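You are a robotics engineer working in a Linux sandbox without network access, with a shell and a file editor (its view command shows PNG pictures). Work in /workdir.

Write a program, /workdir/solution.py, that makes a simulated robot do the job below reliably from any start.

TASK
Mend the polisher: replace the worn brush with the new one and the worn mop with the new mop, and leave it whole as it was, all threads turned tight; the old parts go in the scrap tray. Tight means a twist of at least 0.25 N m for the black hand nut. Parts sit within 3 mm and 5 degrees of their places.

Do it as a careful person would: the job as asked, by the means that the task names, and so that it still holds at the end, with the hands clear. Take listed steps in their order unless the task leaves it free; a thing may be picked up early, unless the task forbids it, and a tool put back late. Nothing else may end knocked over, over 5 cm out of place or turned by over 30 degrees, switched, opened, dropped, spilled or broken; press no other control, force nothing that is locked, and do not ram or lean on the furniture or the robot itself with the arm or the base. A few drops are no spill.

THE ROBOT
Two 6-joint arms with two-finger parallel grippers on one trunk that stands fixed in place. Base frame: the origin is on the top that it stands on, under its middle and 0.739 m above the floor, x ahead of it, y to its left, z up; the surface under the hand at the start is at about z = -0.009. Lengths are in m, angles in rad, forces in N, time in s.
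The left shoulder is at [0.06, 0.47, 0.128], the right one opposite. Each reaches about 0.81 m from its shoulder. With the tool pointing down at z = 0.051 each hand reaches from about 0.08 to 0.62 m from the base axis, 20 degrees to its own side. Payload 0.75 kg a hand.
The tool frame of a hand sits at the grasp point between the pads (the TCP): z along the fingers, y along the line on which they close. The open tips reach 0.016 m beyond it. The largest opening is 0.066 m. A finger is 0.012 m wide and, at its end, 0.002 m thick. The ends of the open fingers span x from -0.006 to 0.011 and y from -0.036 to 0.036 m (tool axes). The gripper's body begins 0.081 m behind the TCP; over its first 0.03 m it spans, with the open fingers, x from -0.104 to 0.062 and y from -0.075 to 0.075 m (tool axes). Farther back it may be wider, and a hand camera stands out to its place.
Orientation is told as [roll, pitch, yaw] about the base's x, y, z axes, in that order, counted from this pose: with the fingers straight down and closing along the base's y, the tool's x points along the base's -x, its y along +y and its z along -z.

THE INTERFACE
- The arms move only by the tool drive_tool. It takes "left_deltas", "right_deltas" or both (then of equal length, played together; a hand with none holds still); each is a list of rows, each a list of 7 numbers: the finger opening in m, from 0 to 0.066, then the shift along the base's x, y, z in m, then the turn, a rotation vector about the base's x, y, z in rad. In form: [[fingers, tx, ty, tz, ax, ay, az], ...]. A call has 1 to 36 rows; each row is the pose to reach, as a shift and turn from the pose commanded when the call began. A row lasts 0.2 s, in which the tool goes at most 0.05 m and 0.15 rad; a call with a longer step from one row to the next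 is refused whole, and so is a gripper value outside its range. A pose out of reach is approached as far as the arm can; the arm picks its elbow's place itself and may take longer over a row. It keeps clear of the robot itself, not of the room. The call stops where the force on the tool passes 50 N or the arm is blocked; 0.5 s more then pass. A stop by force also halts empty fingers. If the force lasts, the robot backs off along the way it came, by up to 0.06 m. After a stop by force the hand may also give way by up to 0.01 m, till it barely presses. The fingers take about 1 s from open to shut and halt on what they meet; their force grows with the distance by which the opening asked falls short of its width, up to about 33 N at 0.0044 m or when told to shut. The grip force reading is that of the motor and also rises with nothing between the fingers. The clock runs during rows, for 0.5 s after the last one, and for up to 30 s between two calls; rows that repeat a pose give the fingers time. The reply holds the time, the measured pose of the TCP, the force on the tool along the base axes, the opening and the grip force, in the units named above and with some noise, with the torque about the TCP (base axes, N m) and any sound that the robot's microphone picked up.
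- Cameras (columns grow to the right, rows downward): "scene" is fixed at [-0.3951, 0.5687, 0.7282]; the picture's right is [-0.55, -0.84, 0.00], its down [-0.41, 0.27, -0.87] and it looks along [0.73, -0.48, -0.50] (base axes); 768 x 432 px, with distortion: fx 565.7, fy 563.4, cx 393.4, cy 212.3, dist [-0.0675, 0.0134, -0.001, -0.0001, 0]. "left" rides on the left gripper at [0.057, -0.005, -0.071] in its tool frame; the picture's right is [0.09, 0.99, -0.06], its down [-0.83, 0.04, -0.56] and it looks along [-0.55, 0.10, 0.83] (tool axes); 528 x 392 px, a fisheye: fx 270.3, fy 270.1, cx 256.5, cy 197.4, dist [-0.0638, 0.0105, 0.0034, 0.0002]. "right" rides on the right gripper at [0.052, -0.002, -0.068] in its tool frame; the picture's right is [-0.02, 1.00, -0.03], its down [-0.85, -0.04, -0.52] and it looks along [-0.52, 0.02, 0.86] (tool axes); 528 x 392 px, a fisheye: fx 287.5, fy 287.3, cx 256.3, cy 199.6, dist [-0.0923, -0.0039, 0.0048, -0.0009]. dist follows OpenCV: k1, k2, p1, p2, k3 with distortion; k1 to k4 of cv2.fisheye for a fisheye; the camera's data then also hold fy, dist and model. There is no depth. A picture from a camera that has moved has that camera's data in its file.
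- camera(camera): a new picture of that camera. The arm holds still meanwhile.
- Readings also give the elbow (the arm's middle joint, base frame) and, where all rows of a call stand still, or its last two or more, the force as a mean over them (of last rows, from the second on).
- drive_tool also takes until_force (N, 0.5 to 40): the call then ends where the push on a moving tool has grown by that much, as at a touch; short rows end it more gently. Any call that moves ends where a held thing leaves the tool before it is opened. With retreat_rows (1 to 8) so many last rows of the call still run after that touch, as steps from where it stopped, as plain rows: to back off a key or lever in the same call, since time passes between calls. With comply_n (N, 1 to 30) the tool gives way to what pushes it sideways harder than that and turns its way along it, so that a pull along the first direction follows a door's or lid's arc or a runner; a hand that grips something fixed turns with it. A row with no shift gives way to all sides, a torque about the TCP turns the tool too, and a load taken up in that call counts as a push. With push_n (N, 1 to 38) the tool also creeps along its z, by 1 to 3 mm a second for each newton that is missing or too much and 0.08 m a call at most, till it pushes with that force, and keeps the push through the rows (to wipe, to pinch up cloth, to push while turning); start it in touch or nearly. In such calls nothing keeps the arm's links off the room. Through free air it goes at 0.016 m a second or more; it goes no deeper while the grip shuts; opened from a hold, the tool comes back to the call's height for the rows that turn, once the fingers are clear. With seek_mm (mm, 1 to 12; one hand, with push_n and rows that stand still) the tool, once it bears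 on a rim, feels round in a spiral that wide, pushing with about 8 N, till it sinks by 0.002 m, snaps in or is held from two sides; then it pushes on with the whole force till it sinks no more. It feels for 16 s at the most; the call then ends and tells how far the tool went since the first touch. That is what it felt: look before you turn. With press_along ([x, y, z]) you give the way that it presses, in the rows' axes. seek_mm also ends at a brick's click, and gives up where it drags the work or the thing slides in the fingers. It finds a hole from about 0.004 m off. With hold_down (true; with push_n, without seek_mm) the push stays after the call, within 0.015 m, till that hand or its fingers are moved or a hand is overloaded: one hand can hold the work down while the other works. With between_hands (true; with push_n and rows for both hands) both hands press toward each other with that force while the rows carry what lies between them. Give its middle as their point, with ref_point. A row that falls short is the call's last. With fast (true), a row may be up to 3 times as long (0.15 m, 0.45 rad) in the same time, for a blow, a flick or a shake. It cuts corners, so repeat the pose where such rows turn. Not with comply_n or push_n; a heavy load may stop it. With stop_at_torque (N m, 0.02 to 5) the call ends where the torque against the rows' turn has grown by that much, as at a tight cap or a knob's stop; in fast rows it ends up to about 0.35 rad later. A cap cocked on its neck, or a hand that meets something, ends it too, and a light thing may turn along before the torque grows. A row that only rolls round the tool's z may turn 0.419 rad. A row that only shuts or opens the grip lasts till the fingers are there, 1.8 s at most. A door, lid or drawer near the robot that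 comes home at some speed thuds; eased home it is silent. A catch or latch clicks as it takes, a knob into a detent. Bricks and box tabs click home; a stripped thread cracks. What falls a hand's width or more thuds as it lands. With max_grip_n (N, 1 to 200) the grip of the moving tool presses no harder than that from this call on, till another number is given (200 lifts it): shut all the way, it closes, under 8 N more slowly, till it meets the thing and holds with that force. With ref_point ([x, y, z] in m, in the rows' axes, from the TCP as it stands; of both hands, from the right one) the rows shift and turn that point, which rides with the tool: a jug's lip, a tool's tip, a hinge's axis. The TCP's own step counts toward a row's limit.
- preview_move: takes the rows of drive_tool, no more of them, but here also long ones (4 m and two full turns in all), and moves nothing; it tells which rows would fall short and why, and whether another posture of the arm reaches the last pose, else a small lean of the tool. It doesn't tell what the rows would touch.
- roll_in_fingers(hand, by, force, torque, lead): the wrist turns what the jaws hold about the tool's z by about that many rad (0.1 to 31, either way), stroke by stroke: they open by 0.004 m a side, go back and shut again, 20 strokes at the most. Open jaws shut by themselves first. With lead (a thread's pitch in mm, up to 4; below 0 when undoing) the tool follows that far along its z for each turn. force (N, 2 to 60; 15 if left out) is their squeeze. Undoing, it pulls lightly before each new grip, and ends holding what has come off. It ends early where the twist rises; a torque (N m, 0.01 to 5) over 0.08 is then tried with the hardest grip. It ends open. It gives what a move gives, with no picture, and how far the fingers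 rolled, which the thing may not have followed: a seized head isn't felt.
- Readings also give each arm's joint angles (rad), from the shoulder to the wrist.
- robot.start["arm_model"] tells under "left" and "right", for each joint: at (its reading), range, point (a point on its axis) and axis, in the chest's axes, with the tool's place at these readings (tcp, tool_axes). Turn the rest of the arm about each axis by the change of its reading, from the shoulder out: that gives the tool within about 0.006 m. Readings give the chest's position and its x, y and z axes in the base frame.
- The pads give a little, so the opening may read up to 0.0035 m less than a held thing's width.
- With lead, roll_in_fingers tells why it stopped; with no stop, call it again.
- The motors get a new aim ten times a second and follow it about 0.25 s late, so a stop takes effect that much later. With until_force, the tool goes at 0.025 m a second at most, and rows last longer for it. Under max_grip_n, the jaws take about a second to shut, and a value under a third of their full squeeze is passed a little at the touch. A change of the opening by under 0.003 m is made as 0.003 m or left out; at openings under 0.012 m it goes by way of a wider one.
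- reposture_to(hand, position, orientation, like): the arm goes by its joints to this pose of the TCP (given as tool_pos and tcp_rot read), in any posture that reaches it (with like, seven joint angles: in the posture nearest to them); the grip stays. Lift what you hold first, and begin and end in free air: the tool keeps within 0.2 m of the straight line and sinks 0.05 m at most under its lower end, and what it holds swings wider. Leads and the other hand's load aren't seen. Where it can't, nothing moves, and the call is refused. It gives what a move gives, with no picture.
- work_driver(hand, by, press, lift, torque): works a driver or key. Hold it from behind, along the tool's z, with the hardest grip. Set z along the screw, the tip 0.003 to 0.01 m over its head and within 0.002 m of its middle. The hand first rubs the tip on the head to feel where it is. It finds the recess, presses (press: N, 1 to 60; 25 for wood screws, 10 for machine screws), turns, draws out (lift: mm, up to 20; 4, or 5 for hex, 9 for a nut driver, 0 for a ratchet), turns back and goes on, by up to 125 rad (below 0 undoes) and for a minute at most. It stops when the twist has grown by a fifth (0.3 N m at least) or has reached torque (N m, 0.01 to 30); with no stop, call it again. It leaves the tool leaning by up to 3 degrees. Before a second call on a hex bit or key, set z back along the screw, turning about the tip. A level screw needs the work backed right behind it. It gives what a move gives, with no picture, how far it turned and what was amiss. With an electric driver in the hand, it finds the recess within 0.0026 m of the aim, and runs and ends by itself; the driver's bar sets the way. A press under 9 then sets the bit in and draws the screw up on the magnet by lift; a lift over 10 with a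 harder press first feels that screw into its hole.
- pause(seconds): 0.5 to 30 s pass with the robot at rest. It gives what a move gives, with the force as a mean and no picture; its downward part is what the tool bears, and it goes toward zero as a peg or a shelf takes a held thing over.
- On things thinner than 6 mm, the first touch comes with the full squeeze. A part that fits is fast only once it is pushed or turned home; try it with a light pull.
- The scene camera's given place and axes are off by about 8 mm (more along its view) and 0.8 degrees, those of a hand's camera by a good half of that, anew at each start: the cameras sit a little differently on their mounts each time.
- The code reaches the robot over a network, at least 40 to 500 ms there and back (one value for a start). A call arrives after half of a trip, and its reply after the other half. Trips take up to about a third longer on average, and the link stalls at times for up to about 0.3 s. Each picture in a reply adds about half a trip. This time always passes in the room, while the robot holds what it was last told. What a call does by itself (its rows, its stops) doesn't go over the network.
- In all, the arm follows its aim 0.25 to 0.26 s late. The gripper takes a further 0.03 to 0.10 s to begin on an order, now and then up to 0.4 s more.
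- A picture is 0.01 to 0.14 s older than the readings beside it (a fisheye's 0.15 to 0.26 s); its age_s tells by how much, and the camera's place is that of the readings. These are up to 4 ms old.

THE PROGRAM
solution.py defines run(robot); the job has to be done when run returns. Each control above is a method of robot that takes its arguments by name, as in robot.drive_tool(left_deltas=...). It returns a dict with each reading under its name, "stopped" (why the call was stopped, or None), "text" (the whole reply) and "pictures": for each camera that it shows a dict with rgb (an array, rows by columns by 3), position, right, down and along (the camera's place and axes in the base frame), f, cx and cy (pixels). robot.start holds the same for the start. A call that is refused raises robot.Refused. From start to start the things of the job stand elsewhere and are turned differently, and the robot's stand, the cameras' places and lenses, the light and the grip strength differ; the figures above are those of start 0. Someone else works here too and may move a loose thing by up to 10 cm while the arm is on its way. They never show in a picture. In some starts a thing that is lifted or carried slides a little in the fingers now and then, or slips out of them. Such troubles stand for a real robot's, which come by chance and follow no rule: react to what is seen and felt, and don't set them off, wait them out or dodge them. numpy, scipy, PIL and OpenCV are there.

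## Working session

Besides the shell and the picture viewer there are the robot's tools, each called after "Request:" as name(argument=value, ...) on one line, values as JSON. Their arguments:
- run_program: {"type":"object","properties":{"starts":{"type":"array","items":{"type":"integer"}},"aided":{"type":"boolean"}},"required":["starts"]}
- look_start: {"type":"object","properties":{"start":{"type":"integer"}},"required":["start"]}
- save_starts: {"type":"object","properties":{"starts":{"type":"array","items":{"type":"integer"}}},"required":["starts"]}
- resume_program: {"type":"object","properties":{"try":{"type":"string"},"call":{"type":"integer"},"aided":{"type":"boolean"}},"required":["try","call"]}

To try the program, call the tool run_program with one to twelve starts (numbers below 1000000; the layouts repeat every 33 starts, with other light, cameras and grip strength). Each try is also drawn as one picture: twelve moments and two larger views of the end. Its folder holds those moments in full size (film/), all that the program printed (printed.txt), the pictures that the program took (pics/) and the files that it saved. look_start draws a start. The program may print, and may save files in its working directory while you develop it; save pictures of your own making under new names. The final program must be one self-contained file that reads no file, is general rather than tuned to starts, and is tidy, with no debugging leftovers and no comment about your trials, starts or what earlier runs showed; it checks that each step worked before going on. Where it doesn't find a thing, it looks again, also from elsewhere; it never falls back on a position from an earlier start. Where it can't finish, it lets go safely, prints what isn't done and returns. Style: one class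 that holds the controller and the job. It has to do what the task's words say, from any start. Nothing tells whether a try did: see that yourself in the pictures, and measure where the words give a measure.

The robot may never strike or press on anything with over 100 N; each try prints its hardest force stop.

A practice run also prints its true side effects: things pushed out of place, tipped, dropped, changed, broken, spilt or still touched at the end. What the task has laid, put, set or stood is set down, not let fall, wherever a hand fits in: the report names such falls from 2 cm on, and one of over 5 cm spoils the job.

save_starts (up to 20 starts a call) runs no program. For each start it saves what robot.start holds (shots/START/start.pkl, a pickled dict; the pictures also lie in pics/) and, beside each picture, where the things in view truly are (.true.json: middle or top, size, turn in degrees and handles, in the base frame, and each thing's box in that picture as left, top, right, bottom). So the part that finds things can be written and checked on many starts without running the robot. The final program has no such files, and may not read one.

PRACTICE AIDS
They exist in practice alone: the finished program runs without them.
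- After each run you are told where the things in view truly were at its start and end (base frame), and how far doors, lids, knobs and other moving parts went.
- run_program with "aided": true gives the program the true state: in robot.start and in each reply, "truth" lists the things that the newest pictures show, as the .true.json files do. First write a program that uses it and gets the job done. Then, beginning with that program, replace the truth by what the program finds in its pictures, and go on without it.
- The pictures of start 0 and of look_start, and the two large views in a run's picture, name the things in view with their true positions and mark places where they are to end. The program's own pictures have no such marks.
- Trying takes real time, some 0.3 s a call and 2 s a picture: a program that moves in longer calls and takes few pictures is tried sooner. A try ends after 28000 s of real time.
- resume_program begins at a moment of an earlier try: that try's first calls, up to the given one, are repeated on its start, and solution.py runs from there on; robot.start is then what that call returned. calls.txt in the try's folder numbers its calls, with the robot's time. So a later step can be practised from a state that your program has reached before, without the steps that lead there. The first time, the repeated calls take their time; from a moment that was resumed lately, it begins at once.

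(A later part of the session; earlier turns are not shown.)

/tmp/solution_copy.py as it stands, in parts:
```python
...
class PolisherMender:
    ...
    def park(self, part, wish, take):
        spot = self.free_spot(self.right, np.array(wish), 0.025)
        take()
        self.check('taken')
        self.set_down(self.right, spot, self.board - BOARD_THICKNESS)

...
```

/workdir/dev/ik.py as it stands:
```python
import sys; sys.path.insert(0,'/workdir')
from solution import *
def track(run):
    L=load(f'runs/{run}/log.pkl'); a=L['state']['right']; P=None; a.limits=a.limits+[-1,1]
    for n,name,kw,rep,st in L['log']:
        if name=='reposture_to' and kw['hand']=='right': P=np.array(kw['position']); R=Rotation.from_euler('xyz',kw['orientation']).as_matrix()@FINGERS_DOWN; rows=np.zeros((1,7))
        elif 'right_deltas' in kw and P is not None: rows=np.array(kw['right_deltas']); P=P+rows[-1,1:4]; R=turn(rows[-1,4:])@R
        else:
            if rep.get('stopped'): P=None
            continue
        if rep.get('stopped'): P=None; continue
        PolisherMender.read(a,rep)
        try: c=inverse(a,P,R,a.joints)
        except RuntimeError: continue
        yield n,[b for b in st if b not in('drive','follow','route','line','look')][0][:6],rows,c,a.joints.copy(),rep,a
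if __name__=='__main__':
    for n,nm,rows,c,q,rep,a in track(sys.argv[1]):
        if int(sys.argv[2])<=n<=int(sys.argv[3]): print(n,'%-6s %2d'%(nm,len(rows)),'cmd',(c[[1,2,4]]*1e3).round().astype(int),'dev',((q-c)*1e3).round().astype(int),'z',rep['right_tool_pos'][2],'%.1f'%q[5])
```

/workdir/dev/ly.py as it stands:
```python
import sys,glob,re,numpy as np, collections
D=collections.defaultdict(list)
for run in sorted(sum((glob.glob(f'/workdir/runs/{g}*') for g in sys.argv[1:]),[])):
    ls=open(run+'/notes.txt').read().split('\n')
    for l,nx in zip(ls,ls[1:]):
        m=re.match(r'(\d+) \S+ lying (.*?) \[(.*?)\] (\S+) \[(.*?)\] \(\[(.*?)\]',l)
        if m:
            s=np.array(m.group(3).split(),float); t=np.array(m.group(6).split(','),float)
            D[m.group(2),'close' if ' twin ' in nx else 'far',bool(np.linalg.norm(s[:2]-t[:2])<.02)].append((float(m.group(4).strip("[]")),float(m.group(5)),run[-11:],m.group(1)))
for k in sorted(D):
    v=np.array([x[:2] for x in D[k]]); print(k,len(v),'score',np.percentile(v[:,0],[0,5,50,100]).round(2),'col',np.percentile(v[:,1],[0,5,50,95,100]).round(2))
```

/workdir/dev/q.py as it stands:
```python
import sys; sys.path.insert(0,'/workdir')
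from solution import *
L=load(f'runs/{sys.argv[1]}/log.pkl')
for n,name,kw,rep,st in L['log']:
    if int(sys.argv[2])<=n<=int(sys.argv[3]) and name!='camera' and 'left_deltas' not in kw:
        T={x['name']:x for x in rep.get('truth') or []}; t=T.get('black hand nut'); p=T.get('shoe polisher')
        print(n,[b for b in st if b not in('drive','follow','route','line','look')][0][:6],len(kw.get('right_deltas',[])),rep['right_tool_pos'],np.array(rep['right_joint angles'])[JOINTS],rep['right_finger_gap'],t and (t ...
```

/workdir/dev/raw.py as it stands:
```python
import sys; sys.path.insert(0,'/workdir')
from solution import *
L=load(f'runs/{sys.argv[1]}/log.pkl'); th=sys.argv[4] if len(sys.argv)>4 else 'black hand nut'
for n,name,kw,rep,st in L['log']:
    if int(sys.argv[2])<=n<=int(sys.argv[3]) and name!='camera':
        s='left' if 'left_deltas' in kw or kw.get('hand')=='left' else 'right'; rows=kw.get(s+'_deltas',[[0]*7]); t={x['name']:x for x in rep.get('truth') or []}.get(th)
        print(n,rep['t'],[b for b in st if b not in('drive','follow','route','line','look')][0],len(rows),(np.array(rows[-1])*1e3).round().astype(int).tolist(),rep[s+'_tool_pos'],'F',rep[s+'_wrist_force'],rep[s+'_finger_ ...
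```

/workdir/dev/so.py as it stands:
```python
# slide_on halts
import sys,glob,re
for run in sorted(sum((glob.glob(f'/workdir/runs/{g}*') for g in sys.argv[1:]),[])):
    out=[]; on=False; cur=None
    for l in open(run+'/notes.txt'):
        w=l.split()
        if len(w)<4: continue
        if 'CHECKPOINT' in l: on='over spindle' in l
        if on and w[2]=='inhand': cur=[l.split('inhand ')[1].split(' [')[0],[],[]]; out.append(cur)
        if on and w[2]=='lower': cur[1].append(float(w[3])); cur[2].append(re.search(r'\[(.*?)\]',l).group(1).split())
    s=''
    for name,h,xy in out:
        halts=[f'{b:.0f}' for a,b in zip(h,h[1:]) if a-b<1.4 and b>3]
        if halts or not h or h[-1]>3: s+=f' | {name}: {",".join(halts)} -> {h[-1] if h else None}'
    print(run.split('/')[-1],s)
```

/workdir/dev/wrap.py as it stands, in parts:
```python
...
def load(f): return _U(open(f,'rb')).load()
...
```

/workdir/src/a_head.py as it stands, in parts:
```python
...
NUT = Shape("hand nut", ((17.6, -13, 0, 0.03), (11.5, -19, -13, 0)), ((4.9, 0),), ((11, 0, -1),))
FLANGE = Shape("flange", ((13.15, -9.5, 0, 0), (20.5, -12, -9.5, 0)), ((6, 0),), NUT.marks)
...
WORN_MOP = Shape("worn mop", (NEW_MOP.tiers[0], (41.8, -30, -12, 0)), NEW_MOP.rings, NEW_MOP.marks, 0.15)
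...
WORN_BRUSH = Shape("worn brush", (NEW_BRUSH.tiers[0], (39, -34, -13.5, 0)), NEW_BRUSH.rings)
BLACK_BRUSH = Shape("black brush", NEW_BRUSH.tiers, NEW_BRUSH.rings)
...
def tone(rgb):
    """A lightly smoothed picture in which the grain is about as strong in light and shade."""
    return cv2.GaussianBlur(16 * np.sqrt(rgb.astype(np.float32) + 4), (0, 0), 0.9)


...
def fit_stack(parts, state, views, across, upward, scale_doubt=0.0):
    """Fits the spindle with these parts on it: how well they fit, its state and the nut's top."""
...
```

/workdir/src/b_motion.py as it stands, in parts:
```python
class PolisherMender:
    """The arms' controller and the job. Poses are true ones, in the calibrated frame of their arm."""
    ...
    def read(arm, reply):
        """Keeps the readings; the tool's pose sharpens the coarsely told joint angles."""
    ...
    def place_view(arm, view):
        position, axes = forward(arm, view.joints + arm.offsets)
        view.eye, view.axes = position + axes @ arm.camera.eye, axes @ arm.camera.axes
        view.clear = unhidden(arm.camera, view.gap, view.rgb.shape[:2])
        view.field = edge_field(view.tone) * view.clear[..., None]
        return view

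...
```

```bash
cd /workdir && cat > dev/sv.py <<'E'
# survey refits
import sys,glob; sys.path.insert(0,'/workdir/dev')
from ov import *
import time
for run in sorted(sum((glob.glob(f'/workdir/runs/{g}*') for g in sys.argv[1:]),[])):
    L=load(run+'/log.pkl'); vs=[]
    for v in L['views']:
        if 'calibrate_round' in v['by'] and v['side']=='right':
            v=SimpleNamespace(**v); v.tone=tone(v.rgb); vs.append(PolisherMender.place_view(L['state']['right'],v))
    vs=vs[-10:]; parts=[BLACK_BRUSH, WORN_BRUSH, WORN_MOP, FLANGE, NUT]; T=vs[-1].truth; t0=time.time()
    ts=(T['steel flange']['centre'][2]-T['black disc brush']['centre'][2])/.0875 if 'black disc brush' in T else 0
    f=fit_stack(parts,vs[0].spindle.copy(),vs,.05,.026,.03); o=[f]
    for k in range(2): o.append(fit_stack(parts,o[-1].state.copy(),vs,.004,.006,.03))
    print(run[-11:],'true %.3f'%ts,[('%.1f %.3f %.2f'%(1e3*f.state[2],f.state[6],f.score)) for f in o],round(time.time()-t0))
E
timeout 560 python3 dev/sv.py 032 031
```

```text
031_start33 true 1.017 ['208.5 1.022 0.57', '208.5 1.026 0.57', '208.5 1.026 0.58'] 3
031_start34 true 0.937 ['198.7 0.954 0.57', '198.7 0.953 0.56', '198.7 0.953 0.56'] 3
031_start35 true 0.926 ['199.7 0.946 0.59', '199.8 0.945 0.59', '199.8 0.945 0.59'] 3
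031_start36 true 0.960 ['201.6 0.975 0.53', '201.7 0.974 0.53', '201.8 0.974 0.53'] 3
031_start40 true 0.949 ['201.6 0.965 0.60', '201.5 0.965 0.60', '201.5 0.965 0.60'] 3
031_start46 true 0.983 ['211.9 0.994 0.54', '212.0 0.994 0.54', '212.0 0.994 0.54'] 3
031_start47 true 0.926 ['196.2 0.950 0.57', '196.2 0.949 0.57', '196.2 0.949 0.57'] 3
031_start50 true 1.017 ['223.2 1.007 0.48', '222.5 1.028 0.53', '222.4 1.032 0.55'] 3
031_start56 true 0.949 ['197.8 0.975 0.53', '198.0 0.974 0.53', '198.0 0.974 0.53'] 3
031_start59 true 0.971 ['204.3 0.985 0.56', '204.3 0.985 0.56', '204.3 0.985 0.56'] 3
031_start62 true 0.926 ['191.4 0.941 0.56', '191.4 0.939 0.55', '191.4 0.938 0.56'] 3
031_start63 true 0.937 ['194.0 0.946 0.55', '193.8 0.945 0.55', '193.8 0.945 0.55'] 3
032_start48 true 0.949 ['209.5 0.971 0.54', '209.3 0.972 0.54', '209.3 0.972 0.54'] 3
032_start65 true 1.006 ['223.5 1.014 0.55', '223.6 1.019 0.55', '223.6 1.019 0.54'] 3
032_start66 true 1.017 ['205.3 1.024 0.57', '205.4 1.028 0.57', '205.4 1.029 0.57'] 3
032_start67 true 0.937 ['196.1 0.951 0.55', '196.1 0.949 0.55', '196.1 0.949 0.55'] 3
032_start83 true 1.017 ['214.4 1.021 0.52', '214.3 1.027 0.53', '214.4 1.029 0.52'] 3
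032_start89 true 0.949 ['195.0 0.973 0.56', '195.2 0.971 0.55', '195.3 0.971 0.56'] 3
032_start95 true 0.926 ['188.7 0.957 0.47', '191.8 0.942 0.53', '191.8 0.941 0.53'] 3
032_start96 true 0.937 ['194.8 0.946 0.57', '194.8 0.946 0.57', '194.8 0.945 0.57'] 3
```

```bash
cd /workdir && python3 dev/raw.py 032_start96 160 202 | sed -E 's/, /,/g; s/ \[\]$//' | cut -c1-150; awk '$1>=100 && $1<=275' runs/032_start96/notes.txt | grep -E "stroke|lying|grasp|inhand" | sed -E 's/ F \[.*gap/ gap/; s/ +/ /g' | cut -c1-170
```

```text
160 216.7 set_fingers 1 [0,0,0,0,0,0,0] [0.3332,-0.011,0.2147] F [2.9,4.7,2.0] 0.033 11.2 ([0.331,-0.008,0.197],0)
161 218.7 roll 7 [0,0,0,0,-43,-112,2316] [0.3306,-0.0096,0.2144] F [3.3,7.1,4.5] 0.033 11.7 ([0.331,-0.008,0.198],0)
162 219.9 set_fingers 1 [56,0,0,0,0,0,0] [0.3324,-0.0107,0.2113] F [8.4,15.0,7.3] 0.056 0.0 ([0.331,-0.008,0.198],0)
163 221.3 roll 4 [56,0,0,0,22,56,-1159] [0.3332,-0.0113,0.2074] F [12.5,19.9,6.2] 0.056 0.1 ([0.331,-0.008,0.198],0)
165 222.5 roll 2 [56,0,0,0,0,0,0] [0.3332,-0.0113,0.2072] F [12.5,21.0,6.6] 0.056 0.0 ([0.331,-0.008,0.198],0)
166 223.5 centre 2 [56,0,3,0,9,-6,3] [0.3341,-0.0097,0.2153] F [6.3,10.7,4.7] 0.056 0.0 ([0.331,-0.008,0.198],0)
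167 224.5 centre 2 [56,-1,1,0,0,0,2] [0.334,-0.0096,0.2152] F [-2.9,-5.3,-3.6] 0.056 0.0 ([0.331,-0.008,0.198],0)
168 225.5 centre 2 [56,-1,0,0,0,0,2] [0.3326,-0.009,0.2154] F [2.5,4.7,1.7] 0.056 0.1 ([0.331,-0.008,0.198],0)
169 226.5 shift 2 [56,0,0,0,9,-5,0] [0.3331,-0.0083,0.2062] F [13.0,21.8,7.3] 0.056 0.1 ([0.331,-0.008,0.198],0)
170 227.7 set_fingers 1 [0,0,0,0,0,0,0] [0.333,-0.0083,0.2062] F [5.0,8.2,-0.4] 0.0319 30.6 ([0.331,-0.008,0.198],0)
171 229.2 shift 4 [0,1,2,15,32,-19,0] [0.3331,-0.0069,0.2068] F [4.2,8.3,-8.9] 0.0319 31.1 ([0.331,-0.006,0.198],0)
172 230.0 bear 1 [0,2,1,-27,-61,34,-2] [0.333,-0.008,0.2064] F [-10.5,-18.8,-1.7] 0.0319 31.6 ([0.331,-0.008,0.198],0)
173 231.2 set_fingers 1 [56,0,0,0,0,0,0] [0.3338,-0.0064,0.2075] F [-8.8,-15.7,-6.0] 0.0559 0.1 ([0.331,-0.008,0.198],0)
174 232.6 roll 4 [56,0,0,0,17,44,-1156] [0.3338,-0.0061,0.2071] F [3.4,6.1,4.6] 0.0559 0.1 ([0.331,-0.008,0.198],0)
175 233.6 centre 2 [56,0,-5,0,-18,10,-4] [0.3335,-0.0089,0.1965] F [7.5,13.2,3.2] 0.0559 0.0 ([0.331,-0.008,0.198],0)
176 234.7 centre 2 [56,0,-2,0,-7,4,-1] [0.3326,-0.0112,0.1975] F [-3.2,-3.7,-5.1] 0.0559 0.0 ([0.331,-0.008,0.198],0)
177 235.9 shift 3 [56,0,0,12,36,-21,0] [0.334,-0.0113,0.2072] F [11.2,19.4,4.9] 0.0559 0.0 ([0.331,-0.008,0.198],0)
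178 238.1 set_fingers 1 [0,0,0,0,0,0,0] [0.334,-0.0112,0.2122] F [3.6,6.2,0.1] 0.0319 11.5 ([0.331,-0.008,0.198],0)
179 240.1 roll 7 [0,0,0,0,-49,-113,2316] [0.3325,-0.0123,0.2186] F [-9.7,-17.6,-9.2] 0.0316 10.9 ([0.334,-0.011,0.205],2)
180 241.5 set_fingers 1 [56,0,0,0,0,0,0] [0.3329,-0.0124,0.2158] F [-0.7,-2.3,0.0] 0.0556 0.1 ([0.343,-0.205,0.018],83)
181 243.0 roll 4 [56,0,0,0,25,56,-1159] [0.3333,-0.0121,0.2197] F [-9.8,-15.4,-7.9] 0.0556 0.1 ([0.346,-0.205,0.017],90)
183 244.2 roll 2 [56,0,0,0,5,11,-225] [0.3334,-0.0118,0.2183] F [-8.9,-13.8,-7.0] 0.0556 0.0 ([0.346,-0.205,0.017],90)
184 245.4 shift 3 [56,0,0,-9,11,-7,-1] [0.3341,-0.0109,0.1977] F [13.1,22.7,8.1] 0.0556 0.1 ([0.346,-0.205,0.017],90)
185 246.4 centre 2 [56,-2,2,0,4,-2,4] [0.3344,-0.0097,0.1979] F [13.2,21.6,7.8] 0.0556 0.1 ([0.346,-0.205,0.017],90)
186 247.4 centre 2 [56,-1,1,0,0,0,2] [0.3343,-0.0097,0.1977] F [13.4,21.5,7.2] 0.0556 0.0 ([0.346,-0.205,0.017],90)
187 248.4 centre 2 [56,-1,1,0,0,0,2] [0.3322,-0.0092,0.1978] F [13.5,22.3,7.3] 0.0556 0.1 ([0.346,-0.205,0.017],90)
188 249.8 set_fingers 1 [0,0,0,0,0,0,0] [0.3323,-0.0094,0.1978] F [13.7,23.0,7.7] 0.0233 31.3 ([0.346,-0.205,0.017],90)
189 250.7 bear 1 [0,3,0,-36,-67,43,-2] [0.3321,-0.0094,0.1971] F [-4.1,-5.3,15.1] 0.0233 30.8 ([0.346,-0.205,0.017],90)
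190 252.5 roll 6 [0,0,0,0,6,1,450] [0.3317,-0.0091,0.1968] F [4.4,8.8,24.0] 0.0233 31.3 ([0.346,-0.205,0.017],90)
191 253.5 bear 1 [0,0,2,28,55,-30,-9] [0.3321,-0.0091,0.1994] F [-10.1,-15.9,-1.7] 0.0233 31.2 ([0.346,-0.205,0.017],90)
192 254.7 set_fingers 1 [56,0,0,0,0,0,0] [0.3322,-0.0091,0.2004] F [-10.1,-15.3,-5.6] 0.0563 0.2 ([0.346,-0.205,0.017],90)
193 257.1 roll 9 [56,0,0,0,52,160,-3113] [0.3327,-0.0081,0.2022] F [3.3,3.5,4.6] 0.0563 0.1 ([0.346,-0.205,0.017],90)
194 258.2 centre 2 [56,-2,-3,0,-15,9,0] [0.332,-0.0094,0.1961] F [6.9,10.4,3.0] 0.0563 0.1 ([0.346,-0.205,0.017],90)
195 259.2 centre 2 [56,-1,-2,0,-8,5,0] [0.3309,-0.0115,0.1944] F [4.7,7.6,0.8] 0.0563 0.2 ([0.346,-0.205,0.017],90)
196 260.2 shift 2 [56,2,3,-1,-3,2,0] [0.3313,-0.0109,0.2005] F [-10.1,-17.3,-6.9] 0.0563 0.1 ([0.346,-0.205,0.017],90)
197 262.6 set_fingers 1 [0,0,0,0,0,0,0] [0.3316,-0.0104,0.1966] F [10.0,16.1,10.1] 0.0238 10.6 ([0.346,-0.205,0.017],90)
198 266.4 roll 16 [0,0,0,0,1,12,-480] [0.3316,-0.0099,0.1979] F [1.7,3.9,4.2] 0.0238 10.6 ([0.346,-0.205,0.017],90)
199 267.7 set_fingers 1 [56,0,0,0,0,0,0] [0.332,-0.0094,0.1979] F [2.2,4.8,3.0] 0.0558 0.0 ([0.346,-0.205,0.017],90)
200 270.1 roll 9 [56,0,0,0,4,74,-2902] [0.3313,-0.0097,0.2008] F [-10.0,-16.4,-7.6] 0.0558 0.0 ([0.346,-0.205,0.017],90)
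202 271.1 bear 1 [66,-2,1,1,-3,-7,-1] [0.2995,0.3853,0.3041] F [0.8,0.5,-2.1] 0.066 0.2 ([0.346,-0.205,0.017],90)
103 147.7 stroke -2.32 twist -0.03 q6 -1.15 rise 4.8 pol -89.0 p [ 0.3333 -0.0088 0.2049] gap 0.0331 [0.332, -0.008, 0.196] [0.187, 0.205] -5.0 0
109 156.4 stroke -2.32 twist -0.04 q6 -1.15 rise 5.3 pol -89.0 p [ 0.3332 -0.0083 0.203 ] gap 0.0316 [0.332, -0.008, 0.196] [0.187, 0.205] 123.0 0
125 175.4 stroke -2.32 twist 0.02 q6 -1.15 rise 5.9 pol -89.0 p [ 0.3341 -0.0093 0.2033] gap 0.0321 [0.332, -0.008, 0.197] [0.188, 0.206] -100.0 0
141 195.0 stroke -2.32 twist -0.09 q6 -1.15 rise 6.5 pol -89.0 p [ 0.3324 -0.0064 0.2018] gap 0.0326 [0.332, -0.008, 0.197] [0.189, 0.206] 39.0 0
161 218.7 stroke -2.32 twist -0.07 q6 -1.15 rise 7.3 pol -89.0 p [ 0.3331 -0.0082 0.2124] gap 0.033 [0.331, -0.008, 0.198] [0.189, 0.207] 172.0 0
179 240.1 stroke -2.32 twist 0.03 q6 -1.16 rise 7.1 pol -90.0 p [ 0.3348 -0.0109 0.2166] gap 0.0316 [0.334, -0.011, 0.205] [0.195, 0.214] -57.0 2
190 252.5 stroke -0.45 twist -0.17 q6 -0.22 rise -2.4 pol -90.0 p [ 0.334 -0.0078 0.1948] gap 0.0233 [0.346, -0.205, 0.017] [-0.003, 0.038] 53.0 90
198 266.4 stroke -5.80 twist -0.01 q6 -2.90 rise -2.4 pol -90.0 p [ 0.3339 -0.0089 0.1958] gap 0.0238 [0.346, -0.205, 0.017] [-0.003, 0.038] 53.0 90
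233 313.1 lying hand nut [ 0.1135 -0.1719 0.0075 0.2005 -0.0587] 0.13 [0.0248] ([0.346, -0.205, 0.017], [-0.003, 0.038], 53.0, 90)
233 313.1 lying hand nut [ 0.237 -0.1585 0.0193 -0. 0. ] 0.14 [0.1602] ([0.346, -0.205, 0.017], [-0.003, 0.038], 53.0, 90)
239 321.2 lying hand nut [ 0.3502 -0.2108 0.0226 0.1102 -0.3143] 0.51 [0.0107] ([0.346, -0.205, 0.017], [-0.003, 0.038], 53.0, 90)
245 330.4 lying hand nut [ 0.3506 -0.2094 0.0207 0.2074 -0.0397] 0.31 [0.043] ([0.346, -0.205, 0.017], [-0.003, 0.038], 53.0, 90)
261 349.4 grasp p [ 0.3599 -0.2048 0.0315] e [7.9 3.6 9.6] [ 2.9 0.3 -3.1] gap 0.0488 [0.336, -0.194, 0.013] [-0.002, 0.029] -31.0 20
```

```bash
cd /workdir && awk '$1>=640 && $1<=790' runs/032_start96/notes.txt | grep -E "lower|inhand|stack" | awk '{if($3=="lower") printf " %s(%s)", $4,$NF; else printf "\n%s:", substr($0,1,110)}' | head -30; echo;  awk '$1>=760 && $1<=1130' runs/032_start89/notes.txt | grep -E "lower|inhand|stack|released|TROUBLE|lying" | sed -E 's/ +/ /g'| awk '{if($3=="lower") printf " %s(%s)", $4,$NF; else printf "\n%s:", substr($0,1,150)}' | head -60
```

```text
 8.0(0) 4.9(0) 2.1(0) -1.1(0) -0.8(1)
655 861.2 stack [ 0.3339 -0.0093  0.1944  0.9459] [(3, 0.45, 0.0), (4, 0.63, 0.0)] rise nan:
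669 878.7 inhand hand nut [  0.1  -0.1  -0.9  -0.   -0.  197.6] [0.7157] ([0.112, -0.186, 0.015], [0.006, 0.02:
671 883.2 inhand hand nut [  0.2   0.1  -0.2  -0.   -0.  224.6] [0.692] ([0.331, -0.008, 0.225], [0.216, 0.234: 13.5(0) 9.7(0) 9.7(0) 9.7(0) 9.6(0)
686 902.4 inhand hand nut [  0.3  -0.   -0.2  -0.    0.  234.8] [0.7587] ([0.33, -0.007, 0.224], [0.215, 0.233: 14.2(0) 14.2(0) 12.4(0) 9.4(0) 9.4(0) 9.4(0) 9.4(0)
704 926.4 inhand hand nut [  0.7  -0.1  -0.5   0.    0.  238.8] [0.8219] ([0.331, -0.009, 0.223], [0.214, 0.23: 17.6(1) 14.3(1) 14.3(0) 14.3(0) 14.3(1)
725 951.1 inhand hand nut [  0.1   0.   -0.    0.    0.  264.8] [0.818] ([0.331, -0.01, 0.224], [0.215, 0.233]: 14.6(2) 14.4(1) 14.3(1) 14.4(1)
738 968.0 inhand hand nut [ -0.1  -0.    0.    0.    0.  274.3] [0.7973] ([0.326, -0.008, 0.225], [0.216, 0.23: 14.1(2) 12.2(2) 9.0(0) 9.1(0) 8.9(0) 9.1(0)
756 990.2 inhand hand nut [ -0.2  -0.    0.2  -0.    0.  244.6] [0.7641] ([0.331, -0.009, 0.224], [0.215, 0.23: 15.5(2) 13.0(2) 9.4(0) 9.3(0) 9.3(0) 9.4(0) 3.0(1) -0.6(1) -1.6(1)

762 1018.1 stack [0.3404 0.0122 0.1962 0.9729] [(2, 0.55, 0.0), (3, 0.3, 0.0)] rise nan:
768 1026.6 lying new mop [ 0.1361 0.0092 0.0179 -0. 0. ] 0.84 [0.6262] ([0.141, 0.009, 0.006], [-0.009, 0.02], 163.0, 0):
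777 1037.6 inhand new mop [ 2.6 -0.2 -0.5 0. -0. -3.8] [0.7177] ([0.139, 0.007, 0.009], [-0.007, 0.024], 163.0, 1):
779 1042.1 inhand new mop [-0.1 -0. 0. 0. -0. -4.2] [0.7196] ([0.346, 0.01, 0.234], [0.219, 0.249], 141.0, 0): 54.7(0) 50.3(1) 42.4(1) 37.7(1) 33.9(1) 28.7(1) 20.6(1) 13.2(1) 1.3(1) -0.5(0) -0.5(0)
797 1062.4 released new mop [ 1.6 1.6 -14.4 0. ] risen 13.1 [0.4481] ([0.344, 0.011, 0.158], [0.142, 0.173], 142.0, 0):
804 1070.5 stack [0.3403 0.0125 0.1945 0.9729] [(2, 0.42, 0.0), (3, 0.64, 0.0)] rise nan:
810 1079.3 lying flange [ 0.1128 -0.1154 0.0014 0. -0. ] 0.62 [-0.038] ([0.117, -0.115, -0.003], [-0.009, 0.003], -74.0, 0):
819 1089.9 inhand flange [ 2.8 -0.2 -1.5 -0. -100. -110.1] [0.7759] ([0.117, -0.118, 0.004], [-0.003, 0.01], -75.0, 1):
821 1094.3 inhand flange [-0. -0. 0.1 -0. 0. 19.7] [0.7754] ([0.345, 0.011, 0.226], [0.219, 0.233], -97.0, 3): 21.6(6) 13.8(6) 11.2(6) 7.8(6) 5.6(6) 5.7(5) 0.0(5) -0.2(5)
841 1117.7 released flange [ -6.4 0. -12.8 80. ] risen 13.6 [0.6694] ([0.345, 0.011, 0.178], [0.173, 0.184], -100.0, 0):
848 1125.8 stack [0.3406 0.0123 0.1946 0.9729] [(3, 0.39, 0.0), (4, 0.56, 0.0)] rise nan:
854 1134.5 lying hand nut [ 0.109 -0.171 0.0051 0.18 -0.0403] 0.13 [-0.0874] ([0.051, -0.236, 0.0], [-0.009, 0.009], 20.0, 0):
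854 1134.5 lying hand nut [ 0.0473 -0.2361 0.0097 -0. -0. ] 0.74 [-0.0341] ([0.051, -0.236, 0.0], [-0.009, 0.009], 20.0, 0):
860 1142.3 lying hand nut [ 0.0472 -0.2364 0.0095 0. -0. ] 0.63 [-0.0123] ([0.051, -0.236, 0.0], [-0.009, 0.009], 20.0, 0):
868 1152.8 inhand hand nut [ 0.5 -0.3 -0.3 0. 0. 384. ] [0.5711] ([0.05, -0.238, 0.013], [0.003, 0.022], 20.0, 0):
870 1158.1 inhand hand nut [ 0.1 0. -0.1 0. 0. 317.8] [0.4835] ([0.346, 0.014, 0.225], [0.211, 0.239], -13.0, 14): 1.6(11) 1.8(11)
881 1170.0 inhand hand nut [ 0.7 -0. -0.7 -0. 0. 477.2] [0.4395] ([0.344, 0.011, 0.227], [0.213, 0.24], -13.0, 13): 7.3(11) 3.6(11) 1.3(11) 1.4(11)
899 1189.5 inhand hand nut [ -1.4 0.2 1.2 0. -0. 195.7] [0.4913] ([0.342, 0.01, 0.229], [0.215, 0.243], -13.0, 13): 2.0(11) 2.2(12) 2.4(12) 2.3(13)
916 1211.5 inhand hand nut [ 0.4 0.1 -0.6 -0. 0. 217.9] [0.4928] ([0.344, 0.01, 0.229], [0.215, 0.243], -13.0, 13): 2.5(11) 2.3(11) 3.3(11) 3.1(12)
929 1229.0 inhand hand nut [ 0.2 0.1 -0.2 -0. 0. 271.4] [0.5844] ([0.341, 0.01, 0.241], [0.227, 0.255], -13.0, 14): 3.3(11) 1.4(11) 1.6(11)
941 1242.0 released hand nut [ -9.6 1.6 -19.2 0. ] risen 14.9 [0.3346] ([0.483, 0.353, 0.006], [-0.009, 0.021], -89.0, 158):
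948 1249.7 stack [0.3407 0.012 0.1946 0.9729] [(4, 0.58, 0.0), (5, 0.36, 0.36)] rise nan:
948 1249.7 TROUBLE the hand nut isn't on the spindle:
962 1269.2 stack [0.3405 0.012 0.1949 0.9729] [(4, 0.56, 0.0), (5, 0.35, 0.35)] rise nan:
968 1278.7 lying hand nut [ 0.0245 -0.2166 0.0004 0.1847 -0.0483] 0.13 [-0.0929] ([0.483, 0.353, 0.006], [-0.009, 0.021], -89.0, 158):
968 1278.7 lying hand nut [-0.0603 -0.3436 0.0074 -0. -0. ] 0.14 [0.0329] ([0.483, 0.353, 0.006], [-0.009, 0.021], -89.0, 158):
974 1288.4 lying hand nut [ 0.3234 -0.2646 0.0339 0.0823 -0.2354] 0.6 [-0.2165] ([0.483, 0.353, 0.006], [-0.009, 0.021], -89.0, 158):
980 1298.7 lying hand nut [ 0.2879 -0.03 0.0027 0.3624 -0.2035] 0.37 [0.3753] ([0.483, 0.353, 0.006], [-0.009, 0.021], -89.0, 158):
986 1309.6 lying hand nut [ 0.3232 -0.2603 0.0258 0.3331 0.0059] 0.67 [-0.2077] ([0.483, 0.353, 0.006], [-0.009, 0.021], -89.0, 158):
992 1319.1 lying hand nut [ 0.4216 -0.2459 0.0262 0.2541 -0.0673] 0.74 [-0.8453] ([0.483, 0.353, 0.006], [-0.009, 0.021], -89.0, 158):
1005 1340.4 lying hand nut [ 0.6054 0.1974 0.0015 -0.1966 0.0026] 0.55 [-0.0907] ([0.483, 0.353, 0.006], [-0.009, 0.021], -89.0, 158):
1006 1346.8 TROUBLE stopped in row 16 (left hand): the force on the tool passed its limit at 73 N (the readings are from after the stop); the commande:
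1022 1367.5 stack [0.3406 0.0122 0.1945 0.9729] [(4, 0.58, 0.0), (5, 0.38, 0.38)] rise nan:
1028 1376.8 lying hand nut [ 0.0247 -0.2148 0.0027 -0. -0. ] 0.15 [-0.0941] ([0.483, 0.353, 0.006], [-0.009, 0.021], -89.0, 158):
1028 1376.8 lying hand nut [ 0.0208 -0.1835 0.0233 0. -0. ] 0.21 [-0.1005] ([0.483, 0.353, 0.006], [-0.009, 0.021], -89.0, 158):
1034 1386.8 lying hand nut [ 0.3247 -0.2641 0.0298 0.0349 -0.2155] 0.61 [-0.2151] ([0.483, 0.353, 0.006], [-0.009, 0.021], -89.0, 158):
1040 1396.7 lying hand nut [ 0.2872 -0.0417 0.012 0.295 -0.2361] 0.28 [0.3437] ([0.483, 0.353, 0.006], [-0.009, 0.021], -89.0, 158):
1046 1407.1 lying hand nut [ 0.3235 -0.2608 0.0271 0.2792 -0.0335] 0.68 [-0.2065] ([0.483, 0.353, 0.006], [-0.009, 0.021], -89.0, 158):
1052 1416.3 lying hand nut [ 0.3231 -0.266 0.019 0. 0. ] 0.55 [-0.1908] ([0.483, 0.353, 0.006], [-0.009, 0.021], -89.0, 158):
1065 1437.6 lying hand nut [ 0.4859 0.3671 0.0123 -0.0247 0.3158] 0.63 [-0.0914] ([0.483, 0.353, 0.006], [-0.009, 0.021], -89.0, 158):
1071 1448.0 lying hand nut [ 0.4855 0.3674 0.0117 -0.054 0.2942] 0.5 [-0.0796] ([0.483, 0.353, 0.006], [-0.009, 0.021], -89.0, 158):
1079 1458.8 TROUBLE the fingers don't get down round the hand nut:
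1093 1478.6 stack [0.3406 0.0121 0.1946 0.9729] [(4, 0.55, 0.0), (5, 0.36, 0.36)] rise nan:
1106 1501.2 lying hand nut [ 0.4826 0.3676 0.01 -0.1091 -0.2314] 0.45 [-0.0633] ([0.483, 0.353, 0.006], [-0.009, 0.021], -89.0, 158):
1122 1519.4 inhand hand nut [ -0.2 0. 0.3 -0. 0. 600.7] [0.1935] ([0.485, 0.361, 0.01], [-0.005, 0.024], -80.0, 162):
1122 1519.4 TROUBLE the hand nut doesn't sit right in the fingers: 3.7(151) 3.2(153) 0.8(162) 0.6(163)
```

```bash
cd /workdir
python3 dev/so.py 032_start{83,89,66,48,67,65} | cut -c1-400; cat > dev/ih.py <<'E'
import sys,glob,re,numpy as np
for run in sorted(sum((glob.glob(f'/workdir/runs/{g}*') for g in sys.argv[1:]),[])):
    ls=open(run+'/notes.txt').read().split('\n'); s=''
    for p,l in zip(ls,ls[1:]):
        m=re.match(r'(\d+) \S+ inhand (.*?) \[(.*?)\] \[(.*?)\].* (\d+)\)$',l)
        if m:
            v=np.array(m.group(3).split(),float)
            if abs(v[4])>50 or ('over spindle' in p and int(m.group(5))>2) or np.abs(v[:3]).max()>3: s+=f"\n   {m.group(1)} {m.group(2)} {v[[0,2,4]]} sc {m.group(4)[:4]} tilt {m.group(5)} {'S' if 'over spindle' in p else ''}"
    if s: print(run[-11:],s)
E
python3 dev/ih.py 026 027 031 032 | head -70
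```

```text
032_start48  | flange: 5,5,4 -> 4.4
032_start65 
032_start66 
032_start67 
032_start83  | new brush: 73 -> -0.0
032_start89  | flange: 6 -> -0.2 | hand nut: 3,3 -> 3.1
026_start15 
   290 worn mop [ 0.3 -4.7  0. ] sc 0.71 tilt 2 
   484 new mop [-0.3 -3.2 -0. ] sc 0.74 tilt 0 S
   566 hand nut [ 0.2 -0.2 -0. ] sc 0.80 tilt 3 S
026_start18 
   524 flange [ 3.7 -2.6 -0. ] sc 0.70 tilt 1 
026_start19 
   339 new brush [ 3.6  0.3 -0. ] sc 0.61 tilt 1 
   462 flange [ 1.8 -3.3 -0. ] sc 0.64 tilt 0 
026_start20 
   372 new brush [ 4.2  0.1 -0. ] sc 0.59 tilt 0 
   505 flange [   1.4   -1.8 -100. ] sc 0.74 tilt 0 S
027_start11 
   340 new brush [ 4.  -0.3 -0. ] sc 0.65 tilt 1 
   371 new brush [ 3.9 -0.6  0. ] sc 0.60 tilt 1 
027_start16 
   376 new brush [3.4 0.2 0. ] sc 0.63 tilt 0 
027_start21 
   436 new mop [  -0.2   -0.2 -100. ] sc 0.84 tilt 0 
027_start23 
   535 new brush [ 5.5  0.1 -0. ] sc 0.49 tilt 0 
   707 flange [ 6.9 -1.1 -0. ] sc 0.72 tilt 2 
   709 flange [ 3.2 -2.8 -0. ] sc 0.71 tilt 0 S
027_start25 
   472 flange [   1.    -2.9 -100. ] sc 0.73 tilt 0 
027_start26 
   503 hand nut [ 0.6 -3.4 -0. ] sc 0.51 tilt 2 S
027_start29 
   390 new brush [4.7 1.4 0. ] sc 0.56 tilt 0 
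027_start30 
   354 new brush [ 4.6  0.4 -0. ] sc 0.66 tilt 1 
027_start32 
   535 flange [   1.    -1.8 -100. ] sc 0.74 tilt 1 S
031_start33 
   539 flange [   1.3   -1.8 -100. ] sc 0.73 tilt 1 S
031_start35 
   345 new brush [3.1 0.5 0. ] sc 0.60 tilt 0 
031_start36 
   359 new brush [ 5.  -0.5 -0. ] sc 0.56 tilt 1 
031_start40 
   374 new brush [ 4.1  0.2 -0. ] sc 0.62 tilt 1 
   540 flange [   1.    -0.9 -100. ] sc 0.75 tilt 1 
031_start46 
   503 new mop [-0.1 -5.9 -0. ] sc 0.76 tilt 1 S
031_start47 
   347 new brush [ 3.4 -0.6  0. ] sc 0.63 tilt 1 
031_start50 
   714 flange [  -0.4   -0.2 -100. ] sc 0.71 tilt 1 S
   752 hand nut [ 0.  -0.3 -0. ] sc 0.69 tilt 6 S
031_start56 
   496 new brush [3.6 1.6 0. ] sc 0.57 tilt 1 
   598 new mop [ 4.3 -0.4 -0. ] sc 0.73 tilt 2 
031_start59 
   464 flange [  -0.    -1.5 -100. ] sc 0.70 tilt 0 
   466 flange [ 0.3 -0.4  0. ] sc 0.83 tilt 4 S
031_start62 
   370 worn brush [-0.8 -5.9 -0. ] sc 0.60 tilt 2 
   600 flange [ 5.2 -0.   0. ] sc 0.77 tilt 1 
   602 flange [   1.8   -2.1 -100. ] sc 0.65 tilt 1 S
032_start48 
   549 new mop [ 0.3 -5.  -0. ] sc 0.74 tilt 0 S
   632 hand nut [ 1.5 -4.2 -0. ] sc 0.68 tilt 1 S
032_start65 
   452 worn brush [-0.3 -4.2  0. ] sc 0.58 tilt 1 
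032_start67 
   433 new brush [ 3.6  1.  -0. ] sc 0.60 tilt 1 
032_start83 
   559 new brush [4.5 0.7 0. ] sc 0.50 tilt 1 
   728 hand nut [ 0.4 -0.5  0. ] sc 0.80 tilt 3 S
032_start89 
```

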